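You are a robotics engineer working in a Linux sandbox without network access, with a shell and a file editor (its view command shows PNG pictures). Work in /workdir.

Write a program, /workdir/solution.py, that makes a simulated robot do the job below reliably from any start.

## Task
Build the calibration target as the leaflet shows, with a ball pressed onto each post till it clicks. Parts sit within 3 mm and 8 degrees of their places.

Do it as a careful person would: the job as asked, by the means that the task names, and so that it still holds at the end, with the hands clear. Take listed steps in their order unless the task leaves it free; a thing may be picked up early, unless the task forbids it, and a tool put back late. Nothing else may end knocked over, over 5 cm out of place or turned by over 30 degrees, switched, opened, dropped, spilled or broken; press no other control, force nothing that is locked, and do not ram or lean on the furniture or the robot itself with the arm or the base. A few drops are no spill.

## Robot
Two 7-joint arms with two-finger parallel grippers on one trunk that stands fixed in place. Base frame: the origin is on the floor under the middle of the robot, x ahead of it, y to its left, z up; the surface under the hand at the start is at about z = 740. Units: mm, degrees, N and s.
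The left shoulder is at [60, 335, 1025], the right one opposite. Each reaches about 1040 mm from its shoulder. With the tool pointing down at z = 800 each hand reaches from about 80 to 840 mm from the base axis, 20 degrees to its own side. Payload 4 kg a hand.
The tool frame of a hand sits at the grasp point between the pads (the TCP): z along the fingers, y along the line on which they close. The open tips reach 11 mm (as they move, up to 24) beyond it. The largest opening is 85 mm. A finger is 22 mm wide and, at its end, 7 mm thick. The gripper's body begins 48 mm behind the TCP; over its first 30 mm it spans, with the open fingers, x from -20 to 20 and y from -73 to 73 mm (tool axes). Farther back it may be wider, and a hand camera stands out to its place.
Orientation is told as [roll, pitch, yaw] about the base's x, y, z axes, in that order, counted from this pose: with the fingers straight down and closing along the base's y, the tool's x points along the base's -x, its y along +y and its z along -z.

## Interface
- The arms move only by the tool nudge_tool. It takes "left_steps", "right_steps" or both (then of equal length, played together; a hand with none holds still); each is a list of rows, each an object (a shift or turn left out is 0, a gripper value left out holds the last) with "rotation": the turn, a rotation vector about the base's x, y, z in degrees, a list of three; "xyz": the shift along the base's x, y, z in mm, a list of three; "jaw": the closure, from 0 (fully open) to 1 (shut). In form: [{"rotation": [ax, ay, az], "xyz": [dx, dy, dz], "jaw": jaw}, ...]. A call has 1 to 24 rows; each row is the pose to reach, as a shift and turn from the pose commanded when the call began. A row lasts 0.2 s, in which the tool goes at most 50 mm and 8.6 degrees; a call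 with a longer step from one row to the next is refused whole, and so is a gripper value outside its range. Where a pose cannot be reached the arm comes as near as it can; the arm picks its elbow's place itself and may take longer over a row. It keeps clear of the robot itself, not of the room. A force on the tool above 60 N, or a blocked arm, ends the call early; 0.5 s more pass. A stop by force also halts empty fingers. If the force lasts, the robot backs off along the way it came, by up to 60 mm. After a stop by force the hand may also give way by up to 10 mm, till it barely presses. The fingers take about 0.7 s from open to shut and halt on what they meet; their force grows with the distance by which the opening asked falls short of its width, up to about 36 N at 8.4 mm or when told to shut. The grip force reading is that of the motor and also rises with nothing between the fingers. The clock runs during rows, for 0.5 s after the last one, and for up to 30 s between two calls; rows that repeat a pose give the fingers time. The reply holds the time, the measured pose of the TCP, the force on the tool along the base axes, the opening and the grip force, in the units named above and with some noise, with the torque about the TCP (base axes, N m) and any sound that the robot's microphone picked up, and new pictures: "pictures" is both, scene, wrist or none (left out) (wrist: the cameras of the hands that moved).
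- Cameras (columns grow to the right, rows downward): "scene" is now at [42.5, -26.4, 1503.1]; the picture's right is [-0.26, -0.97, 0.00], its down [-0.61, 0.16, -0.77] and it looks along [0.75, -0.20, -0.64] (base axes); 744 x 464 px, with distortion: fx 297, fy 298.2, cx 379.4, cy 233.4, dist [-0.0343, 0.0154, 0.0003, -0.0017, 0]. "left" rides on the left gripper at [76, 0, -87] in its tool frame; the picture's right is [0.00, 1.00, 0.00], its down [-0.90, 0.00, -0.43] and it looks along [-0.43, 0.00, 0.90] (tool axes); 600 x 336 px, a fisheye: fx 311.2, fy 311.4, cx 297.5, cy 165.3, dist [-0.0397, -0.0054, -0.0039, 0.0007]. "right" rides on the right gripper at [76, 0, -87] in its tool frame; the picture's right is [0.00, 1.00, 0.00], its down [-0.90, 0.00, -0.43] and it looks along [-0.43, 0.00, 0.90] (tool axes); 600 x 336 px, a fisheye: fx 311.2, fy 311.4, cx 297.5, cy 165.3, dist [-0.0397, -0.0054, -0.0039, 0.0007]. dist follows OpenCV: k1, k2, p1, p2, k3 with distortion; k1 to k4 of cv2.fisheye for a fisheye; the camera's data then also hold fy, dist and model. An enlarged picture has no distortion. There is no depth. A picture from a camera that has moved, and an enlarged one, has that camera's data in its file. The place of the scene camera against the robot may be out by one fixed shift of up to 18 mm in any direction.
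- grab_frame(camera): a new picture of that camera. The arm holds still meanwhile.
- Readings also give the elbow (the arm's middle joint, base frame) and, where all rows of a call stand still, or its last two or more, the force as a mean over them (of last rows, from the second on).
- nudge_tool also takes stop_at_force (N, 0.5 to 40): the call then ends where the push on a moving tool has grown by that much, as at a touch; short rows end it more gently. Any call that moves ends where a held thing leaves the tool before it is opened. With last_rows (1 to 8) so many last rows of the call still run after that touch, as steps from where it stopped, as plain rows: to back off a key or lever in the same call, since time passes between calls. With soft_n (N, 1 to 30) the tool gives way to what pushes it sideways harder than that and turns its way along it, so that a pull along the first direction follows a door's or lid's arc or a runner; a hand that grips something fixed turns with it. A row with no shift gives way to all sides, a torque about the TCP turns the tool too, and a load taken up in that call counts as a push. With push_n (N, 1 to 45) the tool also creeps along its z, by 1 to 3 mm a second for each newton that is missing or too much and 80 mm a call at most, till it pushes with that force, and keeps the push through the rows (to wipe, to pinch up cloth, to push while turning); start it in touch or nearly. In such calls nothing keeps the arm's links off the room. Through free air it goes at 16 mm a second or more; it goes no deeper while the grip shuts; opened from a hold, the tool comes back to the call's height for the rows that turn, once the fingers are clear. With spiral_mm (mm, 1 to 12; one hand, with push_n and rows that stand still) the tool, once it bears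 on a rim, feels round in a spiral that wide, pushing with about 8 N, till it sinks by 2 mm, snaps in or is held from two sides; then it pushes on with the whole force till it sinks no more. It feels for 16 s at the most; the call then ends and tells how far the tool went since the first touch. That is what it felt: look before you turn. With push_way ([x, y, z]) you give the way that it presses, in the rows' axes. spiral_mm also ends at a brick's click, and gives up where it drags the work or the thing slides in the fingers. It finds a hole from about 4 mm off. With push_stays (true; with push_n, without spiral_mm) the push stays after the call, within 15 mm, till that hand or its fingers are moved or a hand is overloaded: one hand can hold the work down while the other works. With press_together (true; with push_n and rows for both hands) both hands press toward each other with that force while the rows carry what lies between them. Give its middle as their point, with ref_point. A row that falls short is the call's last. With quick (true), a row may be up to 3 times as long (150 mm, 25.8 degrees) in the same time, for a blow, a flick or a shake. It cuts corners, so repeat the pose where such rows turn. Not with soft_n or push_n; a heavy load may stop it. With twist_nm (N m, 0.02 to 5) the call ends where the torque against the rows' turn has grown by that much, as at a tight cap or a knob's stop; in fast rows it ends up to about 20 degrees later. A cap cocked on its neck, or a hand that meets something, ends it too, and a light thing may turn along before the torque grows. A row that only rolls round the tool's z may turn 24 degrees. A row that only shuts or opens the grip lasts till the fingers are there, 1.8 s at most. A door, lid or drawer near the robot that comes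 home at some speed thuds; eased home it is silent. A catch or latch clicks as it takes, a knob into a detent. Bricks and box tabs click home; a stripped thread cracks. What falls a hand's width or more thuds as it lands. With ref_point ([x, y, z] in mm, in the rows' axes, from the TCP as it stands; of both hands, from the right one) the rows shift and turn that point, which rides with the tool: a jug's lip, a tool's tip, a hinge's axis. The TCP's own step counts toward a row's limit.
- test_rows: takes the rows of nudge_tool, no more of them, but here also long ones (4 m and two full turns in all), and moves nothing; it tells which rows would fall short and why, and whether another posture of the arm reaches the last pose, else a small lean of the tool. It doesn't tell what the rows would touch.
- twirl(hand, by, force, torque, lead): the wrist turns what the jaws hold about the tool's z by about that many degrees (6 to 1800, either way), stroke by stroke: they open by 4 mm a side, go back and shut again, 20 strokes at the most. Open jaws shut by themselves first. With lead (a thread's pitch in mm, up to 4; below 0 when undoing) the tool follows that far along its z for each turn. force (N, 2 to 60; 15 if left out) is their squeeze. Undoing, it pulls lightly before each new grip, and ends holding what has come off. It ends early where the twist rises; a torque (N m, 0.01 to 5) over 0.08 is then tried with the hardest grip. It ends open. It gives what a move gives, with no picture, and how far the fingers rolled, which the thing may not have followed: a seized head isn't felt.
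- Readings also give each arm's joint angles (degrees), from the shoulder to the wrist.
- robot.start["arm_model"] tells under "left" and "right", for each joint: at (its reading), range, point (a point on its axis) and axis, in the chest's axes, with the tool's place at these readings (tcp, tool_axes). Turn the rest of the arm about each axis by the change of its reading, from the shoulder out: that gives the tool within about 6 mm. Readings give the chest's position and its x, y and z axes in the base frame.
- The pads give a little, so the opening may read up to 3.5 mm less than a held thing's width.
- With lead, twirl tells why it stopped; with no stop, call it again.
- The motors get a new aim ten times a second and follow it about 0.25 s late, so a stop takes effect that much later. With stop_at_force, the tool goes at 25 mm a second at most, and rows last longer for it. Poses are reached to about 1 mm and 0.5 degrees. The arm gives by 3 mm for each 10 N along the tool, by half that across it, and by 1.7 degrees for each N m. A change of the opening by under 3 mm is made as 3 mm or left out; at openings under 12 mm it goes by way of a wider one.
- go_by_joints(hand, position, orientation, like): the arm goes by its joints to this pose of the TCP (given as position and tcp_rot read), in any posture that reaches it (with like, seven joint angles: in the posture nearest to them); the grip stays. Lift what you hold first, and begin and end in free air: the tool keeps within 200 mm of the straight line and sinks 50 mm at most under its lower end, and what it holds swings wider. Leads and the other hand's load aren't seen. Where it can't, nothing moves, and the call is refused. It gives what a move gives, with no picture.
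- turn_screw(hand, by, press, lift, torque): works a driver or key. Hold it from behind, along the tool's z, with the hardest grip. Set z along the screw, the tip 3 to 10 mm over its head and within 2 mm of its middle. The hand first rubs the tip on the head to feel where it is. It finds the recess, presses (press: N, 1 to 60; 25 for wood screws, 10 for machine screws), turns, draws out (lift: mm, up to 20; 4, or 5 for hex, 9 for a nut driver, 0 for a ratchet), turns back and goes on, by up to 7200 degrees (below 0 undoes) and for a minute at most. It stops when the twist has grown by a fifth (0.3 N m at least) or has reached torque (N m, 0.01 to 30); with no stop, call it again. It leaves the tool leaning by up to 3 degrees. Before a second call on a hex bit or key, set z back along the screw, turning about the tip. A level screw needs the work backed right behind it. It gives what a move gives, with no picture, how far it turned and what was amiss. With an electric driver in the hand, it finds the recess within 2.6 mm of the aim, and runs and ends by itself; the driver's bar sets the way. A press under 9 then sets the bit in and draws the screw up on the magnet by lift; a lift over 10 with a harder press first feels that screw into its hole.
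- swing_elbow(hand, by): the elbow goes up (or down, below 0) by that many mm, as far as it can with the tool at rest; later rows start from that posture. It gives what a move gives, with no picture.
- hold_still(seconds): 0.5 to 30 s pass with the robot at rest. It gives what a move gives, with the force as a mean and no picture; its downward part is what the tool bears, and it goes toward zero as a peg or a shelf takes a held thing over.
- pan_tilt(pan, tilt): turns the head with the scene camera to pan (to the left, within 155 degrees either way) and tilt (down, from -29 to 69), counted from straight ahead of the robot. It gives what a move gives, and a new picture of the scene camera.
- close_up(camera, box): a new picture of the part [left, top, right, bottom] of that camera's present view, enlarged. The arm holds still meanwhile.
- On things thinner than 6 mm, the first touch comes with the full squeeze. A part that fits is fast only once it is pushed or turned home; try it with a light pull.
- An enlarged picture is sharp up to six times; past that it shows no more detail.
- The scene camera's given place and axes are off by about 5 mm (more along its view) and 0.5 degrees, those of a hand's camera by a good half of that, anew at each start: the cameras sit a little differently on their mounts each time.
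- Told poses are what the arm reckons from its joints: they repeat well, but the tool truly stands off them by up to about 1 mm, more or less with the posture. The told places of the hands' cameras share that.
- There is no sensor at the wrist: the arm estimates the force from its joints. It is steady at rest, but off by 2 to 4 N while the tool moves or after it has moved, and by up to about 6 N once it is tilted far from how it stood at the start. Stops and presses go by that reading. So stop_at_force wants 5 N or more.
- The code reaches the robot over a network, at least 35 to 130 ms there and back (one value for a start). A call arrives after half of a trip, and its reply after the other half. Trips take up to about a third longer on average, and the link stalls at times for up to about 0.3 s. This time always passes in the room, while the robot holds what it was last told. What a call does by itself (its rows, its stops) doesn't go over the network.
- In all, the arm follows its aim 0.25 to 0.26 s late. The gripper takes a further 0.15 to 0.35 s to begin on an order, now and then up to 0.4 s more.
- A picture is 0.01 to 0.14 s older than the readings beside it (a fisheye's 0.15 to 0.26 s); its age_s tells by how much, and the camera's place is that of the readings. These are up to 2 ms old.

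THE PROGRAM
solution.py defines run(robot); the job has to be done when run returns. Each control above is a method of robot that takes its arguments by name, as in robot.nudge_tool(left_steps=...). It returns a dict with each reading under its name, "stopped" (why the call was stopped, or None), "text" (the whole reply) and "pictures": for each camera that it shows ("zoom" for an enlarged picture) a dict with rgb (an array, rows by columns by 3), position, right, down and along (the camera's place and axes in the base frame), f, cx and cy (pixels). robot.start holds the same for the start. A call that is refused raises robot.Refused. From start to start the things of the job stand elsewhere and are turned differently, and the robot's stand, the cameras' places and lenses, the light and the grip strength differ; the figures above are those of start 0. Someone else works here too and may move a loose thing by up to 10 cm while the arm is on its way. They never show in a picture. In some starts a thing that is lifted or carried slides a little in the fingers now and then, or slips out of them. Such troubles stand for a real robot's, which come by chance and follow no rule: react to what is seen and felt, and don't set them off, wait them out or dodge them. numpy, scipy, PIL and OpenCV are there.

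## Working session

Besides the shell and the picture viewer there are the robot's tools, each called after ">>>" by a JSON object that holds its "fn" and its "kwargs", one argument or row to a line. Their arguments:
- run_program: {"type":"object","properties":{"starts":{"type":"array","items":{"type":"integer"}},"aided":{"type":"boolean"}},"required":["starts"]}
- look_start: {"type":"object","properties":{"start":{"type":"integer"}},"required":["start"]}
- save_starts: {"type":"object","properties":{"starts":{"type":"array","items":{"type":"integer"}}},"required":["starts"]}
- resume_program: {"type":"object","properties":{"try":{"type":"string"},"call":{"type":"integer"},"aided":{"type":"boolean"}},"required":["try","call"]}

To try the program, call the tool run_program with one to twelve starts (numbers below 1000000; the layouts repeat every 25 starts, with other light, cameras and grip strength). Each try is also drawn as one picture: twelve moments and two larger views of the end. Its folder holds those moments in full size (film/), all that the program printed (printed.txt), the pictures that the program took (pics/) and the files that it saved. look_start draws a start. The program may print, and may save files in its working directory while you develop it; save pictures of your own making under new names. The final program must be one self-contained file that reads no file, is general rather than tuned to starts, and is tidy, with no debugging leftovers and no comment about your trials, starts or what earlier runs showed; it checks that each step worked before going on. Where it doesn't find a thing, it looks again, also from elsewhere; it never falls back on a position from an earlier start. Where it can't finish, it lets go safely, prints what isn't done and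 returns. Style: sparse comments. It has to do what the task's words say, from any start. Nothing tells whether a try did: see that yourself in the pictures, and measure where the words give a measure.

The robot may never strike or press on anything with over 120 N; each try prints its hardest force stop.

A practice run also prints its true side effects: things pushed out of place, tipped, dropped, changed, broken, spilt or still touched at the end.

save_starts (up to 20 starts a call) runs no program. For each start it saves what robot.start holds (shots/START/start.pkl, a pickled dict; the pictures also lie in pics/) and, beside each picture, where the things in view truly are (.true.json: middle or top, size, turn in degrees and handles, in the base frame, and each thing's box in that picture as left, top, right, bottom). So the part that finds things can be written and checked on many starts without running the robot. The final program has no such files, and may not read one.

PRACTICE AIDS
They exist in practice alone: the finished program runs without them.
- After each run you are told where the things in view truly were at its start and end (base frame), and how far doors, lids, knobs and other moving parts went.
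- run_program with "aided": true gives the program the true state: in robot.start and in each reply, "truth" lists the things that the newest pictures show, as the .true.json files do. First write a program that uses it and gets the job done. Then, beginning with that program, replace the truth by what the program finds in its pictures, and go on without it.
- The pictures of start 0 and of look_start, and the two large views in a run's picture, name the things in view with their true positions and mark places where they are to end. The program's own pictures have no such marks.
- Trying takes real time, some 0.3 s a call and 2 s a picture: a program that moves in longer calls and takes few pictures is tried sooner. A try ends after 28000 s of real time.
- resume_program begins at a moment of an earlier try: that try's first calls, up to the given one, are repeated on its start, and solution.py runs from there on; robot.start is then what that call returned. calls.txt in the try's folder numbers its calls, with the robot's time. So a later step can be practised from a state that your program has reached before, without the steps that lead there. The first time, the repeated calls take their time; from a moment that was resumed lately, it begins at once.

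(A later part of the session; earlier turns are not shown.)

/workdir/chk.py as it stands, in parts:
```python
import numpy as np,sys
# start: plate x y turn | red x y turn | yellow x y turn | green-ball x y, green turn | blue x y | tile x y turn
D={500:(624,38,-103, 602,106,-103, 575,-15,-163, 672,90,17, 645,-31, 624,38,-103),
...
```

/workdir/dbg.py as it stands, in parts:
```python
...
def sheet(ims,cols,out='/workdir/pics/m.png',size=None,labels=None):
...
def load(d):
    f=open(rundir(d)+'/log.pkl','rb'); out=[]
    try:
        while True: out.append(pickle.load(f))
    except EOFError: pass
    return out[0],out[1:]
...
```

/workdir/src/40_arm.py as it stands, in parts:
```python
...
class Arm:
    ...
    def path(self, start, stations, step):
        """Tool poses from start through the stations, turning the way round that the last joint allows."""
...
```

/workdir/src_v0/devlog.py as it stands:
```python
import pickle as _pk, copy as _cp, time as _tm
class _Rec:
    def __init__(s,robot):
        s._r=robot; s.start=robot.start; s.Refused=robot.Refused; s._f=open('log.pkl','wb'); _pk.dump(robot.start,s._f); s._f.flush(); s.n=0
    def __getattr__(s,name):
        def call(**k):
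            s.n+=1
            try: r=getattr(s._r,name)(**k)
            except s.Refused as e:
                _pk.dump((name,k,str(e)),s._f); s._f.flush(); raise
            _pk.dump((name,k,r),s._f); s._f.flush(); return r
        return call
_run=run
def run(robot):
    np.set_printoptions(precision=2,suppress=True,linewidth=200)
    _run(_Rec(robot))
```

View /workdir/runs/037_start516/film.png

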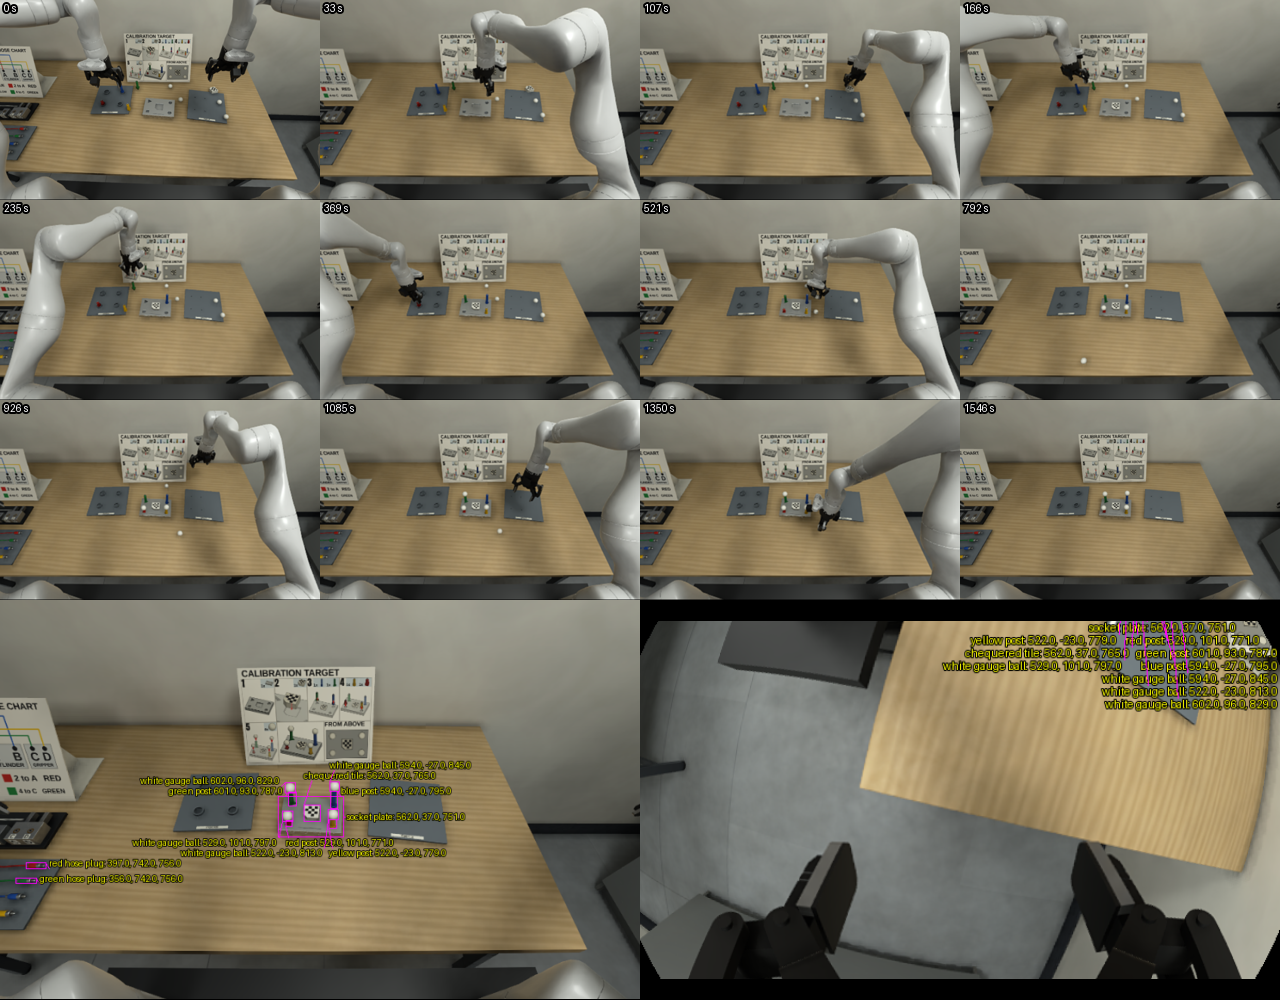

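>>> {"fn": "run_program", "kwargs": {
  "starts": [620,601,603,609,613,615,617,619,622,612,610,624]
}}

```text
start 620: the program ran to its end; ended at 1030 s after 667 calls; force stops 0; side effects: none; picture: runs/038_start620/film.png
truly, at the start (base frame, mm): socket plate middle [588.0, -50.0, 751.0], turned -90.0 degrees; red post middle [582.0, 292.0, 770.0], turned -89.0 degrees; yellow post middle [678.0, 242.0, 778.0], turned 29.0 degrees; green post middle [479.0, 63.0, 777.0], turned -5.0 degrees; blue post middle [678.0, 193.0, 794.0], turned -89.0 degrees; chequered tile middle [539.0, -358.0, 758.0], turned -139.0 degrees; white gauge ball middle [699.0, 10.0, 753.0], turned 111.0 degrees; white gauge ball middle [462.0, 1.0, 753.0], turned 149.0 degrees; white gauge ball middle [725.0, -125.0, 753.0], turned 71.0 degrees; white gauge ball middle [583.0, -505.0, 753.0], turned 99.0 degrees; post board middle [627.0, 242.0, 748.0], turned -89.0 degrees; ball board middle [588.0, -291.0, 747.0], turned -86.0 degrees
truly, at the end (base frame, mm): socket plate middle [588.0, -50.0, 751.0], turned -90.0 degrees; red post middle [552.0, 12.0, 771.0], turned -90.0 degrees; yellow post middle [552.0, -112.0, 779.0], turned -30.0 degrees; green post middle [627.0, 14.0, 787.0], turned 30.0 degrees; blue post middle [624.0, -112.0, 795.0], turned -26.0 degrees; chequered tile middle [588.0, -49.0, 765.0], turned -90.0 degrees; white gauge ball middle [624.0, -112.0, 845.0], turned 97.0 degrees; white gauge ball middle [552.0, 12.0, 797.0], turned 163.0 degrees; white gauge ball middle [624.0, 12.0, 829.0], turned 87.0 degrees; white gauge ball middle [552.0, -112.0, 813.0], turned 144.0 degrees; green hose plug middle [356.0, 642.0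, 756.0], turned 0.0 degrees; red hose plug middle [397.0, 642.0, 756.0], turned 0.0 degrees; hose board middle [330.0, 870.0, 744.0], turned -90.0 degrees
Trying again: the blue part slipped out of the left hand.
Trying again: the blue part slipped out of the right hand.
Trying again: the ball part is not where it seemed.
The calibration target is built.

start 601: the program ran to its end; ended at 1230 s after 803 calls; force stops 0; side effects: none; picture: runs/038_start601/film.png
truly, at the start (base frame, mm): socket plate middle [617.0, 55.0, 751.0], turned -72.0 degrees; red post middle [600.0, 393.0, 770.0], turned -78.0 degrees; yellow post middle [787.0, 472.0, 748.0], turned 104.0 degrees; green post middle [593.0, 174.0, 754.0], turned -153.0 degrees; blue post middle [714.0, 315.0, 794.0], turned -78.0 degrees; chequered tile middle [767.0, -273.0, 758.0], turned 152.0 degrees; white gauge ball middle [494.0, -112.0, 753.0], turned 152.0 degrees; white gauge ball middle [778.0, 6.0, 753.0], turned 5.0 degrees; white gauge ball middle [608.0, -306.0, 762.0], turned -159.0 degrees; white gauge ball middle [589.0, -230.0, 762.0], turned 113.0 degrees; post board middle [654.0, 354.0, 748.0], turned -78.0 degrees; ball board middle [676.0, -224.0, 747.0], turned -87.0 degrees
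truly, at the end (base frame, mm): socket plate middle [617.0, 55.0, 751.0], turned -72.0 degrees; red post middle [563.0, 103.0, 771.0], turned -71.0 degrees; yellow post middle [603.0, -15.0, 779.0], turned 48.0 degrees; green post middle [634.0, 128.0, 787.0], turned 48.0 degrees; blue post middle [671.0, 8.0, 795.0], turned -100.0 degrees; chequered tile middle [618.0, 55.0, 765.0], turned -71.0 degrees; white gauge ball middle [603.0, -15.0, 813.0], turned 140.0 degrees; white gauge ball middle [671.0, 8.0, 845.0], turned -6.0 degrees; white gauge ball middle [563.0, 103.0, 797.0], turned -140.0 degrees; white gauge ball middle [632.0, 125.0, 829.0], turned 28.0 degrees; green hose plug middle [406.0, 742.0, 756.0], turned 0.0 degrees; red hose plug middle [447.0, 742.0, 756.0], turned 0.0 degrees
Trying again: the yellow part slipped out of the left hand.
Trying again: the right hand met something on its way down.
Trying again: the ball part has been moved.
Trying again: the ball part slipped out of the right hand.
The calibration target is built.

start 603: the program ran to its end; ended at 1511 s after 898 calls; force stops 0; side effects: none; picture: runs/038_start603/film.png
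truly, at the start (base frame, mm): socket plate middle [638.0, 26.0, 751.0], turned -87.0 degrees; red post middle [618.0, 301.0, 770.0], turned -86.0 degrees; yellow post middle [767.0, 288.0, 778.0], turned -91.0 degrees; green post middle [788.0, 98.0, 777.0], turned 112.0 degrees; blue post middle [720.0, 208.0, 794.0], turned -86.0 degrees; chequered tile middle [763.0, -68.0, 749.0], turned 124.0 degrees; white gauge ball middle [500.0, 69.0, 753.0], turned 5.0 degrees; white gauge ball middle [532.0, -86.0, 753.0], turned -54.0 degrees; white gauge ball middle [576.0, -438.0, 753.0], turned 17.0 degrees; white gauge ball middle [689.0, -113.0, 753.0], turned 92.0 degrees; ball board middle [668.0, -265.0, 747.0], turned -90.0 degrees; post board middle [666.0, 255.0, 748.0], turned -86.0 degrees
truly, at the end (base frame, mm): socket plate middle [639.0, 26.0, 751.0], turned -87.0 degrees; red post middle [599.0, 85.0, 771.0], turned -87.0 degrees; yellow post middle [606.0, -38.0, 779.0], turned -147.0 degrees; green post middle [668.0, 91.0, 787.0], turned 153.0 degrees; blue post middle [678.0, -34.0, 795.0], turned -106.0 degrees; chequered tile middle [639.0, 25.0, 765.0], turned -87.0 degrees; white gauge ball middle [606.0, -38.0, 813.0], turned -7.0 degrees; white gauge ball middle [599.0, 85.0, 797.0], turned -36.0 degrees; white gauge ball middle [678.0, -34.0, 845.0], turned -146.0 degrees; white gauge ball middle [672.0, 90.0, 829.0], turned 95.0 degrees; green hose plug middle [406.0, 692.0, 756.0], turned 0.0 degrees; red hose plug middle [447.0, 692.0, 756.0], turned 0.0 degrees
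Trying again: the yellow part slipped out of the left hand.
Trying again: the yellow part can be neither gripped nor drawn out.
Trying again: the ball part slipped out of the right hand.
The calibration target is built.

start 609: the program ran to its end; ended at 1002 s after 616 calls; force stops 0; side effects: none; picture: runs/038_start609/film.png
truly, at the start (base frame, mm): socket plate middle [654.0, 110.0, 751.0], turned -109.0 degrees; red post middle [623.0, 415.0, 770.0], turned -90.0 degrees; yellow post middle [494.0, 426.0, 769.0], turned 63.0 degrees; green post middle [796.0, 305.0, 750.0], turned 79.0 degrees; blue post middle [718.0, 315.0, 794.0], turned -90.0 degrees; chequered tile middle [686.0, -220.0, 758.0], turned -106.0 degrees; white gauge ball middle [828.0, -185.0, 753.0], turned 16.0 degrees; white gauge ball middle [493.0, -204.0, 753.0], turned 177.0 degrees; white gauge ball middle [517.0, 31.0, 753.0], turned 130.0 degrees; white gauge ball middle [688.0, -96.0, 762.0], turned 37.0 degrees; ball board middle [653.0, -152.0, 747.0], turned -91.0 degrees; post board middle [668.0, 365.0, 748.0], turned -90.0 degrees
truly, at the end (base frame, mm): socket plate middle [654.0, 110.0, 751.0], turned -109.0 degrees; red post middle [640.0, 180.0, 771.0], turned -109.0 degrees; yellow post middle [600.0, 63.0, 779.0], turned 11.0 degrees; green post middle [708.0, 154.0, 787.0], turned -109.0 degrees; blue post middle [668.0, 40.0, 795.0], turned -111.0 degrees; chequered tile middle [655.0, 110.0, 765.0], turned -109.0 degrees; white gauge ball middle [668.0, 40.0, 845.0], turned 42.0 degrees; white gauge ball middle [640.0, 180.0, 797.0], turned -157.0 degrees; white gauge ball middle [709.0, 157.0, 829.0], turned 155.0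 degrees; white gauge ball middle [600.0, 63.0, 813.0], turned 49.0 degrees; green hose plug middle [406.0, 792.0, 756.0], turned 0.0 degrees; red hose plug middle [447.0, 792.0, 756.0], turned 0.0 degrees
The calibration target is built.

start 613: the program ran to its end; ended at 1513 s after 951 calls; force stops 0; side effects: none; picture: runs/038_start613/film.png
truly, at the start (base frame, mm): socket plate middle [623.0, 117.0, 751.0], turned -102.0 degrees; red post middle [550.0, 438.0, 770.0], turned -76.0 degrees; yellow post middle [469.0, 313.0, 748.0], turned 102.0 degrees; green post middle [652.0, 570.0, 745.0], turned 17.0 degrees; blue post middle [666.0, 363.0, 794.0], turned -76.0 degrees; chequered tile middle [608.0, -220.0, 758.0], turned 27.0 degrees; white gauge ball middle [468.0, 111.0, 753.0], turned -77.0 degrees; white gauge ball middle [742.0, -296.0, 753.0], turned -5.0 degrees; white gauge ball middle [543.0, -163.0, 762.0], turned 116.0 degrees; white gauge ball middle [800.0, -171.0, 753.0], turned 168.0 degrees; post board middle [606.0, 400.0, 748.0], turned -76.0 degrees; ball board middle [646.0, -150.0, 747.0], turned -92.0 degrees
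truly, at the end (base frame, mm): socket plate middle [623.0, 117.0, 751.0], turned -102.0 degrees; red post middle [601.0, 186.0, 771.0], turned -102.0 degrees; yellow post middle [575.0, 64.0, 779.0], turned 18.0 degrees; green post middle [669.0, 173.0, 787.0], turned 138.0 degrees; blue post middle [645.0, 49.0, 795.0], turned -146.0 degrees; chequered tile middle [624.0, 118.0, 765.0], turned -102.0 degrees; white gauge ball middle [601.0, 186.0, 797.0], turned -60.0 degrees; white gauge ball middle [672.0, 170.0, 829.0], turned 27.0 degrees; white gauge ball middle [575.0, 64.0, 813.0], turned 118.0 degrees; white gauge ball middle [645.0, 49.0, 845.0], turned 90.0 degrees; green hose plug middle [356.0, 792.0, 756.0], turned 0.0 degrees; red hose plug middle [397.0, 792.0, 756.0], turned 0.0 degrees
Trying again: the left hand met something on its way down.
Letting go where it is: the blue part slipped out of the left hand.
Trying again: the green part slipped out of the left hand.
Trying again: the ball part has been moved.
The calibration target is built.

start 615: the program ran to its end; ended at 953 s after 610 calls; force stops 0; side effects: none; picture: runs/038_start615/film.png
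truly, at the start (base frame, mm): socket plate middle [573.0, -34.0, 751.0], turned -74.0 degrees; red post middle [550.0, 266.0, 770.0], turned -87.0 degrees; yellow post middle [714.0, 8.0, 769.0], turned -10.0 degrees; green post middle [439.0, 294.0, 750.0], turned -161.0 degrees; blue post middle [651.0, 172.0, 794.0], turned -87.0 degrees; chequered tile middle [666.0, -409.0, 758.0], turned 39.0 degrees; white gauge ball middle [524.0, -375.0, 762.0], turned 144.0 degrees; white gauge ball middle [732.0, -289.0, 753.0], turned -10.0 degrees; white gauge ball middle [486.0, -309.0, 762.0], turned -96.0 degrees; white gauge ball middle [596.0, -167.0, 753.0], turned 177.0 degrees; post board middle [598.0, 219.0, 748.0], turned -87.0 degrees; ball board middle [580.0, -330.0, 747.0], turned -91.0 degrees; calibration leaflet middle [873.0, -50.0, 873.0], turned -90.0 degrees
truly, at the end (base frame, mm): socket plate middle [573.0, -34.0, 751.0], turned -74.0 degrees; red post middle [521.0, 15.0, 771.0], turned -74.0 degrees; yellow post middle [555.0, -104.0, 779.0], turned -14.0 degrees; green post middle [587.0, 36.0, 787.0], turned 166.0 degrees; blue post middle [624.0, -84.0, 795.0], turned -98.0 degrees; chequered tile middle [573.0, -34.0, 765.0], turned -74.0 degrees; white gauge ball middle [590.0, 35.0, 829.0], turned 159.0 degrees; white gauge ball middle [555.0, -104.0, 813.0], turned 20.0 degrees; white gauge ball middle [624.0, -84.0, 845.0], turned -95.0 degrees; white gauge ball middle [521.0, 15.0, 797.0], turned -167.0 degrees; green hose plug middle [356.0, 642.0, 756.0], turned 0.0 degrees; red hose plug middle [397.0, 642.0, 756.0], turned 0.0 degrees; hose board middle [330.0, 870.0, 744.0], turned -90.0 degrees
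The calibration target is built.

start 617: the program ran to its end; ended at 862 s after 569 calls; force stops 0; side effects: none; picture: runs/038_start617/film.png
truly, at the start (base frame, mm): socket plate middle [638.0, 100.0, 751.0], turned -90.0 degrees; red post middle [609.0, 421.0, 770.0], turned -90.0 degrees; yellow post middle [734.0, 183.0, 769.0], turned -47.0 degrees; green post middle [763.0, 32.0, 777.0], turned -133.0 degrees; blue post middle [704.0, 321.0, 794.0], turned -90.0 degrees; chequered tile middle [870.0, -180.0, 749.0], turned 148.0 degrees; white gauge ball middle [658.0, 224.0, 753.0], turned 44.0 degrees; white gauge ball middle [533.0, 174.0, 753.0], turned -78.0 degrees; white gauge ball middle [662.0, -318.0, 753.0], turned 83.0 degrees; white gauge ball middle [792.0, -104.0, 753.0], turned -164.0 degrees; post board middle [654.0, 371.0, 748.0], turned -90.0 degrees; ball board middle [636.0, -129.0, 747.0], turned -81.0 degrees
truly, at the end (base frame, mm): socket plate middle [638.0, 100.0, 751.0], turned -90.0 degrees; red post middle [602.0, 162.0, 771.0], turned -90.0 degrees; yellow post middle [602.0, 38.0, 779.0], turned -90.0 degrees; green post middle [674.0, 159.0, 787.0], turned -90.0 degrees; blue post middle [674.0, 38.0, 795.0], turned -109.0 degrees; chequered tile middle [638.0, 100.0, 765.0], turned -90.0 degrees; white gauge ball middle [602.0, 162.0, 797.0], turned 28.0 degrees; white gauge ball middle [602.0, 38.0, 813.0], turned -79.0 degrees; white gauge ball middle [674.0, 38.0, 845.0], turned 98.0 degrees; white gauge ball middle [674.0, 162.0, 829.0], turned -148.0 degrees; green hose plug middle [406.0, 792.0, 756.0], turned 0.0 degrees; red hose plug middle [447.0, 792.0, 756.0], turned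 0.0 degrees
The calibration target is built.

start 619: the program ran to its end; ended at 1213 s after 794 calls; force stops 0; side effects: none; picture: runs/038_start619/film.png
truly, at the start (base frame, mm): socket plate middle [650.0, 12.0, 751.0], turned -93.0 degrees; red post middle [607.0, 321.0, 770.0], turned -84.0 degrees; yellow post middle [938.0, 293.0, 769.0], turned 125.0 degrees; green post middle [671.0, 373.0, 786.0], turned -40.0 degrees; blue post middle [712.0, 232.0, 794.0], turned -84.0 degrees; chequered tile middle [617.0, -394.0, 758.0], turned -8.0 degrees; white gauge ball middle [704.0, -352.0, 762.0], turned 29.0 degrees; white gauge ball middle [542.0, -9.0, 753.0], turned -6.0 degrees; white gauge ball middle [506.0, 50.0, 753.0], turned 43.0 degrees; white gauge ball middle [760.0, -352.0, 762.0], turned 80.0 degrees; ball board middle [653.0, -291.0, 747.0], turned -77.0 degrees; post board middle [657.0, 276.0, 748.0], turned -84.0 degrees
truly, at the end (base frame, mm): socket plate middle [650.0, 12.0, 751.0], turned -93.0 degrees; red post middle [617.0, 76.0, 771.0], turned -93.0 degrees; yellow post middle [611.0, -48.0, 779.0], turned 27.0 degrees; green post middle [689.0, 69.0, 787.0], turned -93.0 degrees; blue post middle [683.0, -52.0, 795.0], turned -97.0 degrees; chequered tile middle [650.0, 12.0, 765.0], turned -93.0 degrees; white gauge ball middle [690.0, 72.0, 829.0], turned 45.0 degrees; white gauge ball middle [617.0, 76.0, 797.0], turned 6.0 degrees; white gauge ball middle [611.0, -48.0, 813.0], turned 30.0 degrees; white gauge ball middle [683.0, -52.0, 845.0], turned -148.0 degrees; green hose plug middle [406.0, 692.0, 756.0], turned 0.0 degrees; red hose plug middle [447.0, 692.0, 756.0],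 turned 0.0 degrees
Trying again: the tile part slipped out of the right hand.
Trying again: the yellow part slipped out of the left hand.
Trying again: the ball part slipped out of the right hand.
The calibration target is built.

start 622: the program ran to its end; ended at 1085 s after 719 calls; force stops 0; side effects: none; picture: runs/038_start622/film.png
truly, at the start (base frame, mm): socket plate middle [624.0, 131.0, 751.0], turned -67.0 degrees; red post middle [631.0, 437.0, 770.0], turned -92.0 degrees; yellow post middle [766.0, 533.0, 748.0], turned -8.0 degrees; green post middle [480.0, 410.0, 777.0], turned 64.0 degrees; blue post middle [722.0, 333.0, 794.0], turned -92.0 degrees; chequered tile middle [681.0, -316.0, 756.0], turned 162.0 degrees; white gauge ball middle [686.0, -27.0, 753.0], turned -139.0 degrees; white gauge ball middle [650.0, -15.0, 753.0], turned 36.0 degrees; white gauge ball middle [778.0, 237.0, 753.0], turned -164.0 degrees; white gauge ball middle [772.0, -223.0, 762.0], turned 146.0 degrees; post board middle [674.0, 385.0, 748.0], turned -92.0 degrees; ball board middle [686.0, -199.0, 747.0], turned -93.0 degrees
truly, at the end (base frame, mm): socket plate middle [624.0, 131.0, 751.0], turned -67.0 degrees; red post middle [567.0, 175.0, 771.0], turned -157.0 degrees; yellow post middle [614.0, 60.0, 779.0], turned 53.0 degrees; green post middle [635.0, 205.0, 787.0], turned 53.0 degrees; blue post middle [681.0, 88.0, 795.0], turned -125.0 degrees; chequered tile middle [624.0, 131.0, 765.0], turned -67.0 degrees; white gauge ball middle [614.0, 60.0, 813.0], turned -105.0 degrees; white gauge ball middle [567.0, 175.0, 797.0], turned 43.0 degrees; white gauge ball middle [633.0, 202.0, 829.0], turned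 -172.0 degrees; white gauge ball middle [681.0, 88.0, 845.0], turned 169.0 degrees; green hose plug middle [406.0, 792.0, 756.0], turned 0.0 degrees; red hose plug middle [447.0, 792.0, 756.0], turned 0.0 degrees
Trying again: the red part slipped out of the left hand.
The calibration target is built.

start 612: the program ran to its end; ended at 986 s after 622 calls; force stops 0; side effects: none; picture: runs/038_start612/film.png
truly, at the start (base frame, mm): socket plate middle [708.0, 68.0, 751.0], turned -108.0 degrees; red post middle [671.0, 353.0, 770.0], turned -86.0 degrees; yellow post middle [812.0, 293.0, 778.0], turned -77.0 degrees; green post middle [637.0, 445.0, 777.0], turned 97.0 degrees; blue post middle [773.0, 260.0, 794.0], turned -86.0 degrees; chequered tile middle [774.0, -350.0, 758.0], turned -106.0 degrees; white gauge ball middle [584.0, -279.0, 762.0], turned 129.0 degrees; white gauge ball middle [638.0, -318.0, 762.0], turned 66.0 degrees; white gauge ball middle [568.0, -147.0, 753.0], turned -5.0 degrees; white gauge ball middle [724.0, -161.0, 762.0], turned 133.0 degrees; post board middle [720.0, 307.0, 748.0], turned -86.0 degrees; ball board middle [703.0, -250.0, 747.0], turned -111.0 degrees
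truly, at the end (base frame, mm): socket plate middle [708.0, 68.0, 751.0], turned -108.0 degrees; red post middle [693.0, 138.0, 771.0], turned -109.0 degrees; yellow post middle [654.0, 21.0, 779.0], turned -108.0 degrees; green post middle [765.0, 116.0, 787.0], turned 12.0 degrees; blue post middle [722.0, -2.0, 795.0], turned -108.0 degrees; chequered tile middle [708.0, 69.0, 765.0], turned -108.0 degrees; white gauge ball middle [654.0, 21.0, 813.0], turned 141.0 degrees; white gauge ball middle [762.0, 116.0, 829.0], turned 78.0 degrees; white gauge ball middle [722.0, -2.0, 845.0], turned -124.0 degrees; white gauge ball middle [693.0, 138.0, 797.0], turned 145.0 degrees; green hose plug middle [456.0, 742.0, 756.0], turned 0.0 degrees; red hose plug middle [497.0, 742.0, 756.0], turned 0.0 degrees
The calibration target is built.

start 610: the program ran to its end; ended at 1249 s after 748 calls; force stops 0; side effects: none; picture: runs/038_start610/film.png
truly, at the start (base frame, mm): socket plate middle [662.0, 131.0, 751.0], turned -95.0 degrees; red post middle [611.0, 422.0, 770.0], turned -97.0 degrees; yellow post middle [775.0, 205.0, 769.0], turned -156.0 degrees; green post middle [718.0, 355.0, 786.0], turned 25.0 degrees; blue post middle [693.0, 311.0, 794.0], turned -97.0 degrees; chequered tile middle [583.0, -223.0, 758.0], turned 176.0 degrees; white gauge ball middle [740.0, -26.0, 753.0], turned 48.0 degrees; white gauge ball middle [760.0, -309.0, 762.0], turned 84.0 degrees; white gauge ball middle [653.0, -8.0, 753.0], turned 63.0 degrees; white gauge ball middle [644.0, -36.0, 753.0], turned 58.0 degrees; ball board middle [680.0, -203.0, 747.0], turned -89.0 degrees; post board middle [649.0, 367.0, 748.0], turned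 -97.0 degrees
truly, at the end (base frame, mm): socket plate middle [662.0, 131.0, 751.0], turned -95.0 degrees; red post middle [632.0, 196.0, 771.0], turned -95.0 degrees; yellow post middle [621.0, 73.0, 779.0], turned -155.0 degrees; green post middle [707.0, 192.0, 787.0], turned 25.0 degrees; blue post middle [692.0, 66.0, 795.0], turned -113.0 degrees; chequered tile middle [662.0, 131.0, 765.0], turned -95.0 degrees; white gauge ball middle [704.0, 190.0, 829.0], turned 58.0 degrees; white gauge ball middle [621.0, 73.0, 813.0], turned 123.0 degrees; white gauge ball middle [632.0, 196.0, 797.0], turned 71.0 degrees; white gauge ball middle [692.0, 66.0, 845.0], turned 33.0 degrees; green hose plug middle [406.0, 792.0, 756.0], turned 0.0 degrees; red hose plug middle [447.0, 792.0, 756.0], turned 0.0 degrees
Trying again: the tile part slipped out of the right hand.
Trying again: the ball part slipped out of the right hand.
Trying again: the ball part slipped out of the left hand.
The calibration target is built.

start 624: the program ran to its end; ended at 1025 s after 673 calls; force stops 0; side effects: none; picture: runs/038_start624/film.png
truly, at the start (base frame, mm): socket plate middle [630.0, 22.0, 751.0], turned -93.0 degrees; red post middle [623.0, 365.0, 770.0], turned -90.0 degrees; yellow post middle [679.0, 452.0, 769.0], turned -176.0 degrees; green post middle [640.0, 184.0, 777.0], turned -63.0 degrees; blue post middle [718.0, 265.0, 794.0], turned -90.0 degrees; chequered tile middle [555.0, -193.0, 754.0], turned -15.0 degrees; white gauge ball middle [756.0, -12.0, 753.0], turned 122.0 degrees; white gauge ball middle [553.0, -405.0, 753.0], turned 58.0 degrees; white gauge ball middle [715.0, -109.0, 762.0], turned -25.0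 degrees; white gauge ball middle [501.0, -50.0, 753.0], turned 75.0 degrees; post board middle [668.0, 315.0, 748.0], turned -90.0 degrees; ball board middle [680.0, -219.0, 747.0], turned -90.0 degrees
truly, at the end (base frame, mm): socket plate middle [630.0, 22.0, 751.0], turned -93.0 degrees; red post middle [597.0, 86.0, 771.0], turned -93.0 degrees; yellow post middle [590.0, -38.0, 779.0], turned 147.0 degrees; green post middle [669.0, 79.0, 787.0], turned -93.0 degrees; blue post middle [662.0, -41.0, 795.0], turned -121.0 degrees; chequered tile middle [630.0, 23.0, 765.0], turned -93.0 degrees; white gauge ball middle [597.0, 86.0, 797.0], turned 134.0 degrees; white gauge ball middle [662.0, -41.0, 845.0], turned 30.0 degrees; white gauge ball middle [590.0, -38.0, 813.0], turned -13.0 degrees; white gauge ball middle [669.0, 83.0, 829.0], turned 101.0 degrees; green hose plug middle [406.0, 742.0, 756.0], turned 0.0 degrees; red hose plug middle [447.0, 742.0, 756.0], turned 0.0 degrees
Trying again: the tile part slipped out of the right hand.
Trying again: the tile part slipped out of the right hand.
Trying again: the ball part slipped out of the right hand.
The calibration target is built.
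```

```bash
cd /workdir && cat > t31.py <<'E'
exec(open('dbg.py').read())
d=sys.argv[1]; a,b=int(sys.argv[2]),int(sys.argv[3]); size=int(sys.argv[4]) if len(sys.argv)>4 else 250
L=[l.split() for l in open(f'runs/{d}/calls.txt')]
ns=[int(l[0]) for l in L if l[3] in('close_up','pan_tilt')]
fs=sorted([f for f in glob.glob(f'runs/{d}/pics/*.png') if not os.path.basename(f).startswith('000')],key=lambda f:int(os.path.basename(f).split('_')[0]))
sel=[(n,f) for n,f in zip(ns,fs) if a<=n<=b and json.load(open(f[:-3]+'json'))['position'][2]<1400]
print(len(ns),len(fs),len(sel))
sheet([cv2.imread(f)[...,::-1] for n,f in sel],6,size=size,labels=[n for n,f in sel])
E
python3 t31.py 038_start613 60 215; sed -n 120,200p runs/038_start613/calls.txt | awk '{printf "%s:%s:%s ",$1,$2,substr($4,1,1)}'
```

```text
276 276 31
120:225.7:h 121:225.8:c 122:226.7:c 123:228.1:n 124:229.7:n 125:230.8:n 126:232.8:n 127:233.9:h 128:235.1:n 129:236.1:n 130:237.7:n 131:242.4:n 132:243.5:h 133:243.6:c 134:243.7:c 135:243.8:c 136:243.9:c 137:251.2:n 138:252.3:h 139:252.4:c 140:252.5:c 141:255.3:n 142:256.3:h 143:256.4:c 144:256.5:c 145:263.6:n 146:264.6:h 147:270.0:n 148:271.1:h 149:271.1:c 150:272.8:n 151:273.6:n 152:278.0:n 153:279.1:h 154:279.1:c 155:280.0:n 156:281.4:n 157:282.6:n 158:283.7:h 159:284.7:n 160:290.1:n 161:290.9:n 162:292.0:h 163:292.1:c 164:293.4:n 165:295.3:n 166:296.4:h 167:296.5:c 168:298.0:n 169:300.1:n 170:301.3:n 171:303.6:n 172:305.2:n 173:309.9:n 174:311.0:h 175:312.8:n 176:320.8:g 177:321.8:n 178:322.9:h 179:323.0:c 180:323.0:c 181:323.1:c 182:323.2:c 183:330.4:n 184:331.5:h 185:331.6:c 186:331.7:c 187:333.9:n 188:335.0:h 189:335.1:c 190:335.2:c 191:341.2:n 192:342.3:h 193:344.2:s 194:344.3:c 195:346.2:n 196:347.0:n 197:351.9:n 198:352.9:h 199:353.0:c 200:353.9:n 
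```

View /workdir/pics/m.png

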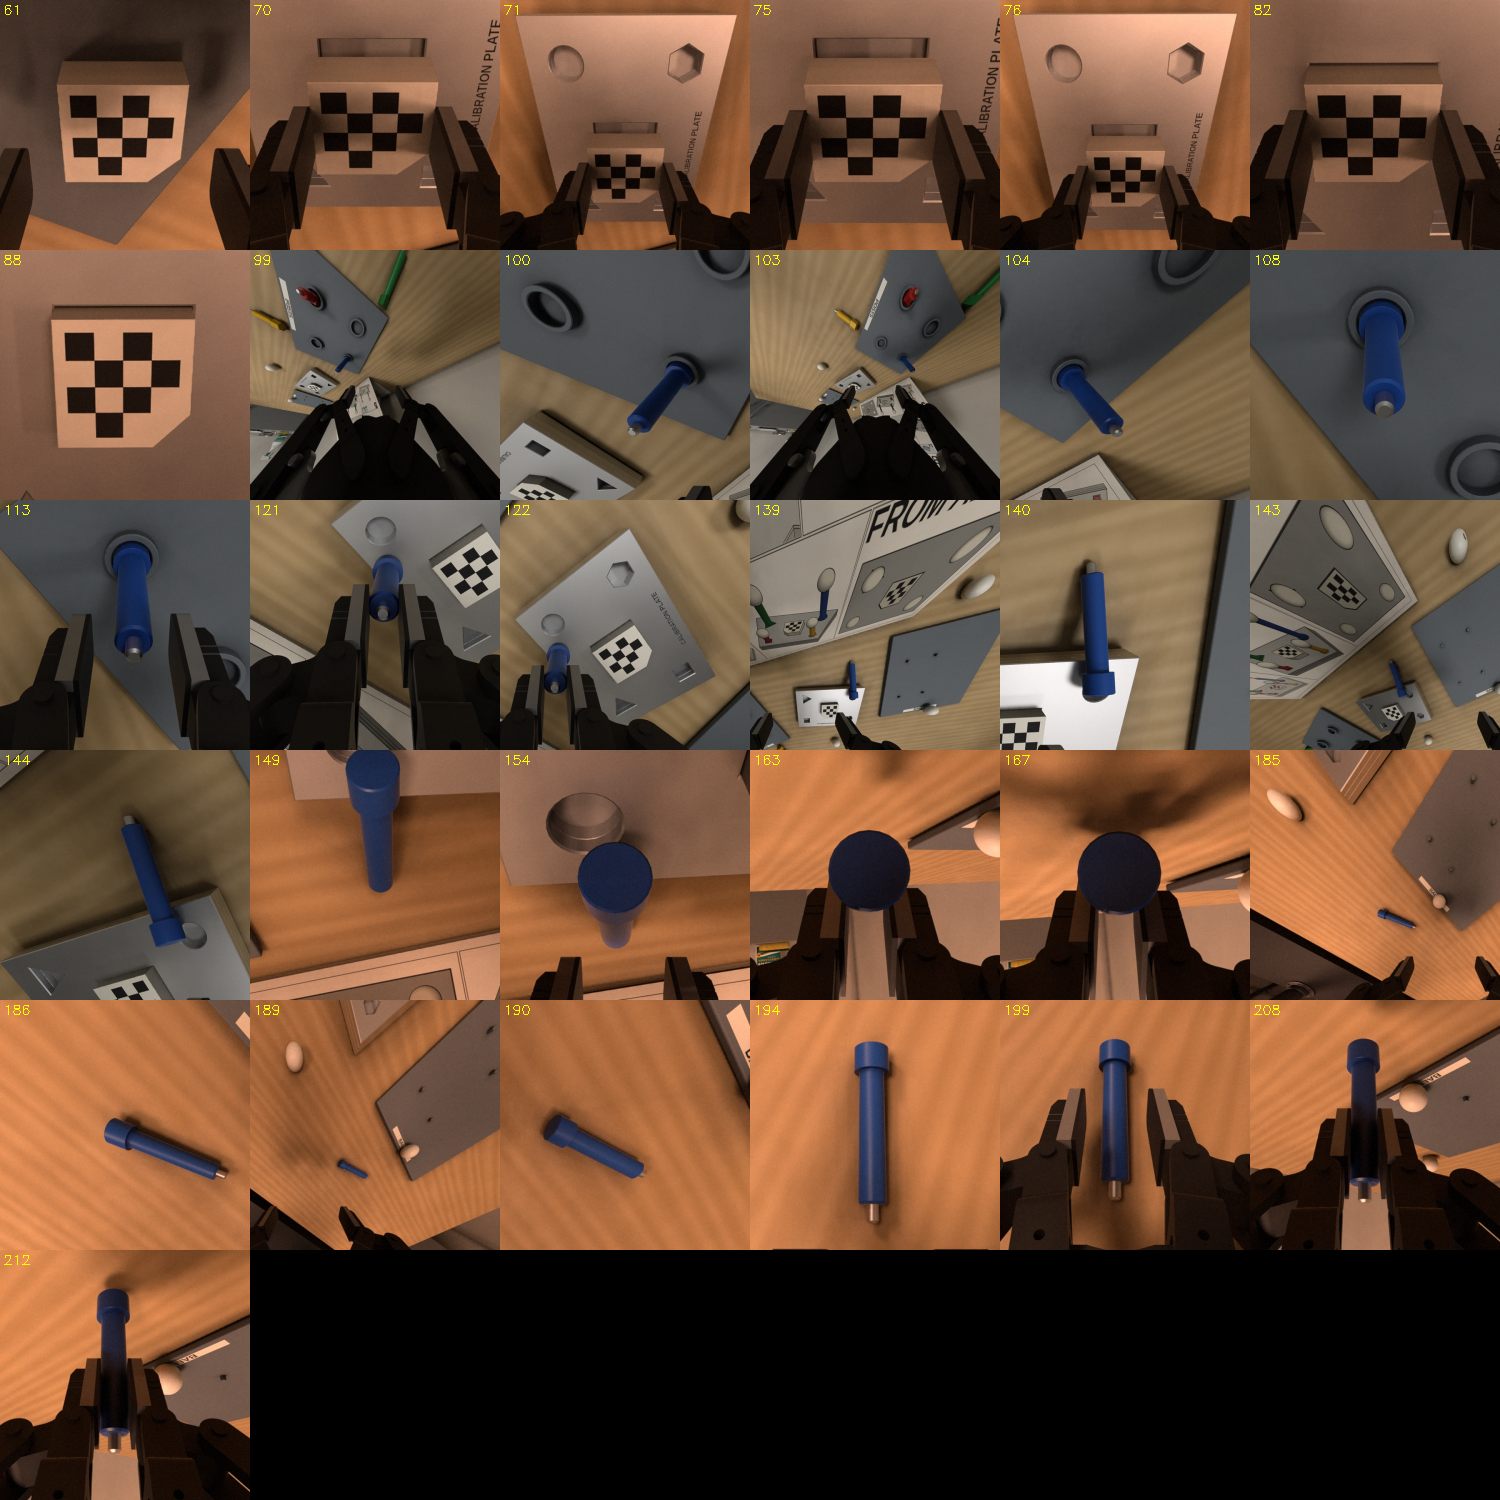

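```bash
cd /workdir && python3 - <<'E'
L=[l.split() for l in open('runs/038_start601/calls.txt')]
s=''.join(l[3][0] for l in L)
import re
last=0
for m in re.finditer('cccc',s):
    print(m.start()+1,L[m.start()][1],s[last:m.start()]); last=m.end()
E
```

```text
6 11.2 nhnhp
80 132.6 nhcccnhnhcccnhcnhcnhnnhcnnhnhcnhcnhcnnnhcnnnhnnnhccnnhccnnnnhcnnnnhcnh
129 203.2 nnhccnhccnhcnnnhcnnnhnnhccnnhccnnnnhcnnnnhcnh
171 274.9 nhccnhccnhnhcnnnhcnnnhnnnhcnnhcnnnnnnh
219 343.1 nhccnhccnhcnnnhcnnnhnnhccnnhccnnnnhcnnnnhcnh
251 389.8 nnhccnhccnhcnnnhcnnnhnhnnnnh
292 450.9 nnhccnhccnhcnnnhcnnnhnnnhcnnhcnnnnnnh
344 540.8 nhccnhccnhnhcnnnhcnnnhnnhcnnnnhcnnhcnnnnnnhsngnh
394 614.3 nhccnhccnhnhcnnnhcnnnhnnhccnnhccnnnnhcnnnnhcnh
442 681.7 nhccnhccnhcnnnhcnnnhnnhccnnhccnnnnhcnnnnhcnh
471 734.7 nhcnhcnhcnhcnnhcnnnhcnnnh
533 833.0 nhcnhcnhcnnhcnnhscnnnhcnnnhnnhccnnhcccnnnnhcnnnnnnnnnnhcnh
593 919.2 nhcnhcnhcnhcnnhcnnnhcnnnhnnhccnnhcccnnnnhcnnnnnnnnnnhcnh
630 981.2 nhcnhcnhcnnhcnhcnnnhcnnnhnnhnnnnh
676 1058.2 nhcnhcnhcnhcnnhcnnnhcnnnhnnnhcnnhcnnnnnnhs
738 1146.3 nhcnhcnhcnhcnnhnhcnnnhcnnnhnnhccnnhcccnnnnhcnnnnnnnnnnhcnh
800 1230.0 nhcnhcnhcnhcnhnhcnnnhcnnnhnnhccnnhcccnnnnhcnnnnnnnnnnnhcnh
```

```bash
cd /workdir && python3 t31.py 038_start601 256 356 300; sed -n 310,344p runs/038_start601/calls.txt | awk '{printf "%s:%s:%s ",$1,$2,substr($4,1,1)}'
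```

```text
239 239 21
310:481.5:n 311:486.4:n 312:487.4:h 313:487.5:c 314:488.3:n 315:489.7:n 316:491.0:n 317:492.1:h 318:493.0:n 319:497.8:n 320:498.9:h 321:498.9:c 322:500.4:n 323:502.5:n 324:503.7:n 325:506.9:n 326:507.9:h 327:508.0:c 328:509.9:n 329:511.1:n 330:512.1:h 331:512.1:c 332:513.7:n 333:515.7:n 334:516.9:n 335:518.8:n 336:520.3:n 337:525.3:n 338:526.4:h 339:528.7:s 340:530.4:n 341:538.7:g 342:539.7:n 343:540.8:h 344:540.8:c 
```

View /workdir/pics/m.png

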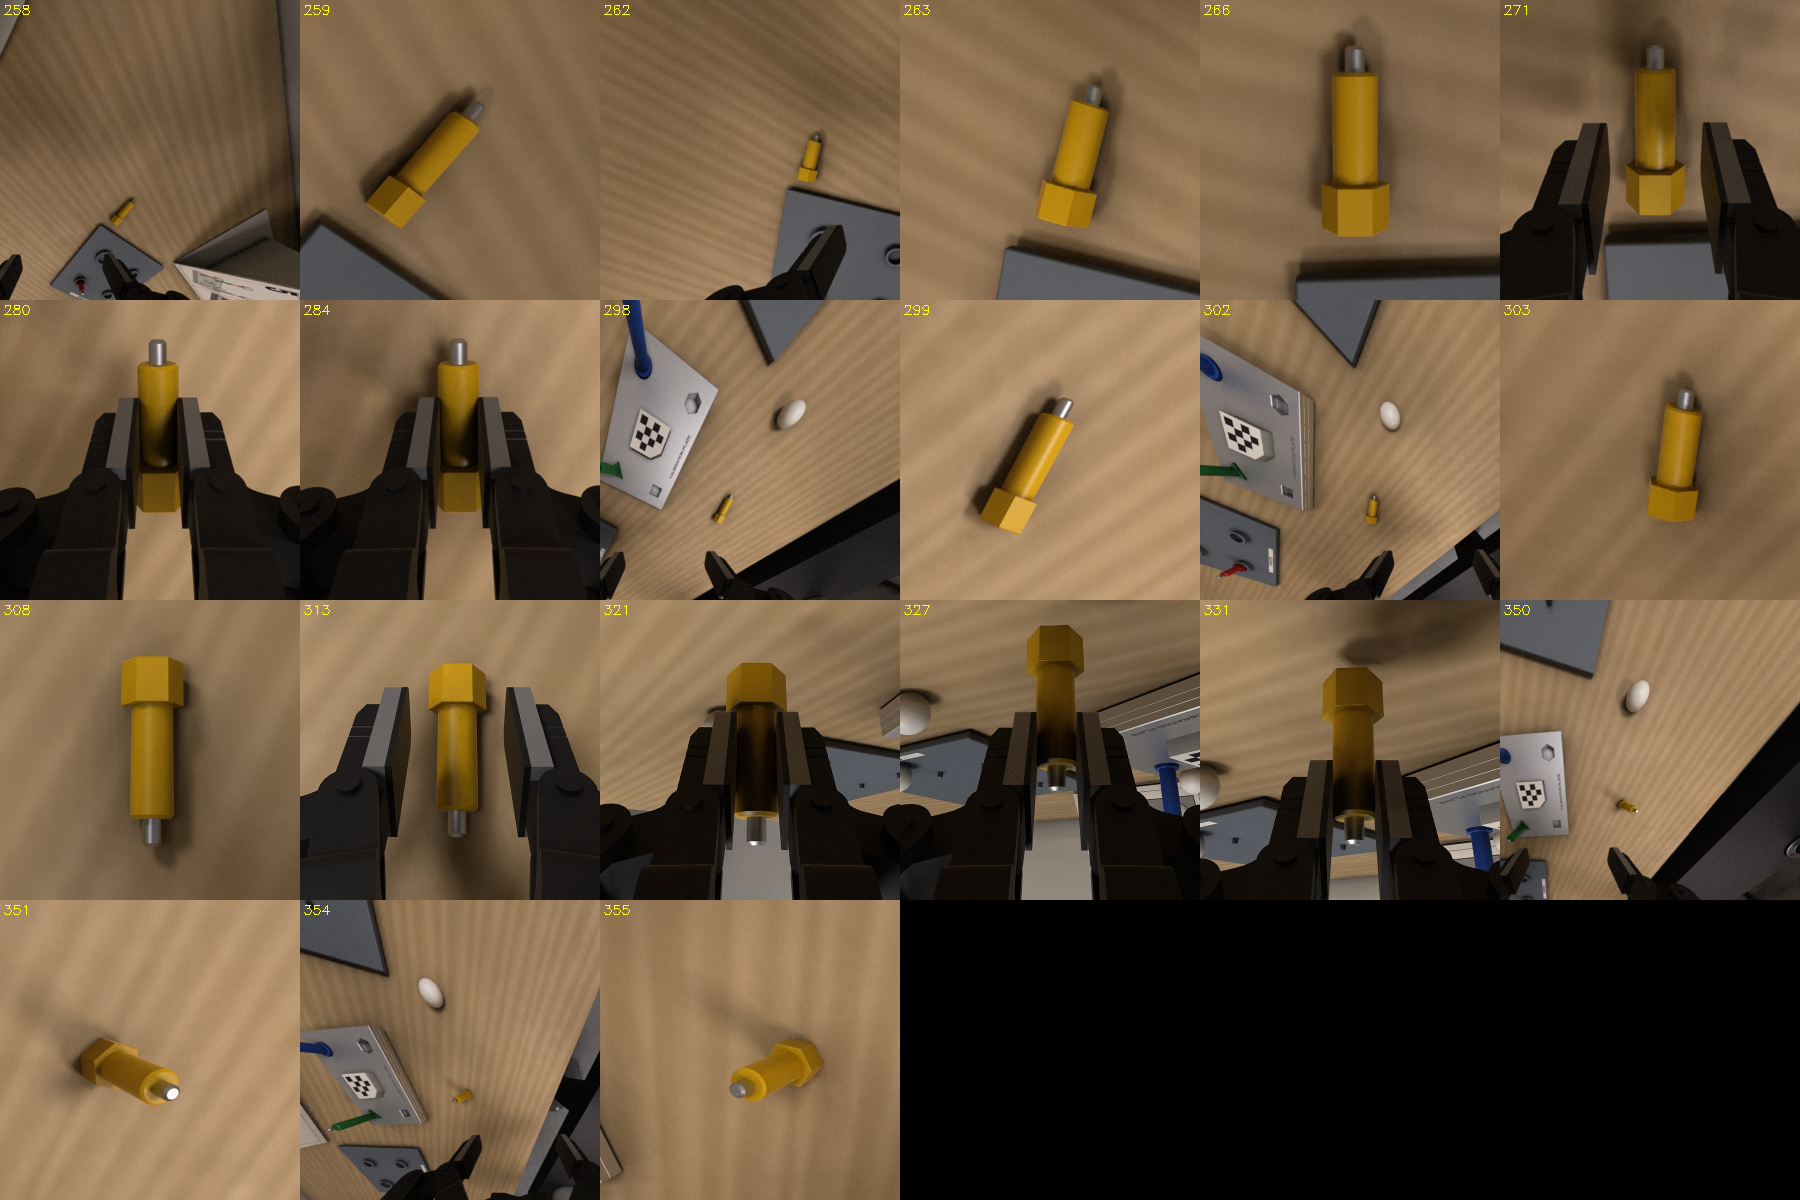

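```bash
cd /workdir && python3 - <<'E'
s=open('chk.py').read()
new='''D={620:(588,-50,-90, 552,12,-90, 552,-112,-30, 624,12,30, 624,-112, 588,-49,-90),
601:(617,55,-72, 563,103,-71, 603,-15,48, 632,125,48, 671,8, 618,55,-71),
603:(639,26,-87, 599,85,-87, 606,-38,-147, 672,90,153, 678,-34, 639,25,-87),
609:(654,110,-109, 640,180,-109, 600,63,11, 709,157,-109, 668,40, 655,110,-109),
613:(623,117,-102, 601,186,-102, 575,64,18, 672,170,138, 645,49, 624,118,-102),
615:(573,-34,-74, 521,15,-74, 555,-104,-14, 590,35,166, 624,-84, 573,-34,-74),
617:(638,100,-90, 602,162,-90, 602,38,-90, 674,162,-90, 674,38, 638,100,-90),
619:(650,12,-93, 617,76,-93, 611,-48,27, 690,72,-93, 683,-52, 650,12,-93),
622:(624,131,-67, 567,175,-157, 614,60,53, 633,202,53, 681,88, 624,131,-67),
612:(708,68,-108, 693,138,-109, 654,21,-108, 762,116,12, 722,-2, 708,69,-108),
610:(662,131,-95, 632,196,-95, 621,73,-155, 704,190,25, 692,66, 662,131,-95),
624:(630,22,-93, 597,86,-93, 590,-38,147, 669,83,-93, 662,-41, 630,23,-93)}
'''
exec('import numpy as np\n'+new+s[s.index('for k,d'):])
E
echo; cmp solution.py runs/038_start624/solution.py && echo "same file as tried"; python3 lint.py; head -20 solution.py; grep -n "#" solution.py | grep -v "# -----"; grep -n "print(" solution.py; grep -nE "open\(|pickle|truth|np\.load|imread|imwrite|sleep" solution.py
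cat runs/033_*/printed.txt runs/037_*/printed.txt runs/038_*/printed.txt | sed -E 's/the (tile|ball|blue|green|yellow|red) part/X/; s/(left|right) hand/hand/' | sort | uniq -c; grep -l slipped runs/03[378]_*/printed.txt | wc -l; grep -l "has been moved" runs/03[378]_*/printed.txt | wc -l; grep -l "no click" runs/03[378]_*/printed.txt | wc -l
```

```text
620 1.0 0.0 | 601 1.1 1.0 | 603 1.3 0.0 | 609 1.0 0.0 | 613 1.4 0.0 | 615 0.8 0.0 | 617 0.0 0.0 | 619 0.8 0.0 | 622 1.1 0.0 | 612 1.1 1.0 | 610 0.8 0.0 | 624 1.1 0.0 | 
same file as tried
unused def run
2125 lines; longest [130, 130, 130, 130, 130] over 130: 0 over 120: 40
"""Builds the calibration target: tile, four posts, then a ball pressed onto each post."""
import collections
import functools
import itertools

import cv2
import numpy as np
from scipy.spatial import ConvexHull
from scipy.spatial.transform import Rotation

# ---------------------------------------------------------------- geometry

X, Y, Z = np.eye(3)
DOWN = np.diag([-1.0, 1.0, -1.0])
HANDS = ("left", "right")


class Trouble(Exception):
    """A step did not work."""

138:# Length, outline of the foot, its symmetry in degrees and the socket's place on the plate.
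185:# Kinds of edge: any step in colour, the outline of a coloured body, the first step beyond a plain face, dark to light.
1102:            # A part that rolls goes half as far as the fingertips, and only till they leave its top.
1357:        # A standing post looks much like one that lies pointing away; standing is the safer guess.
1840:                print(f"Trying again: {trouble}.")
2075:            print("A ball gave no click, though it was pressed hard.")
2106:                print(f"Letting go where it is: {trouble}.")
2122:        print(f"Stopped: {trouble}.")
2124:    print("Not done: " + ", ".join(missing) + "." if missing else "The calibration target is built.")
      1 Letting go where it is: X slipped out of the hand.
     36 The calibration target is built.
      1 Trying again: X can be neither gripped nor drawn out.
      9 Trying again: X has been moved.
      2 Trying again: X is not where it seemed.
     26 Trying again: X slipped out of the hand.
      1 Trying again: the hand cannot get there.
      2 Trying again: the hand met something on its way down.
13
9
0
```

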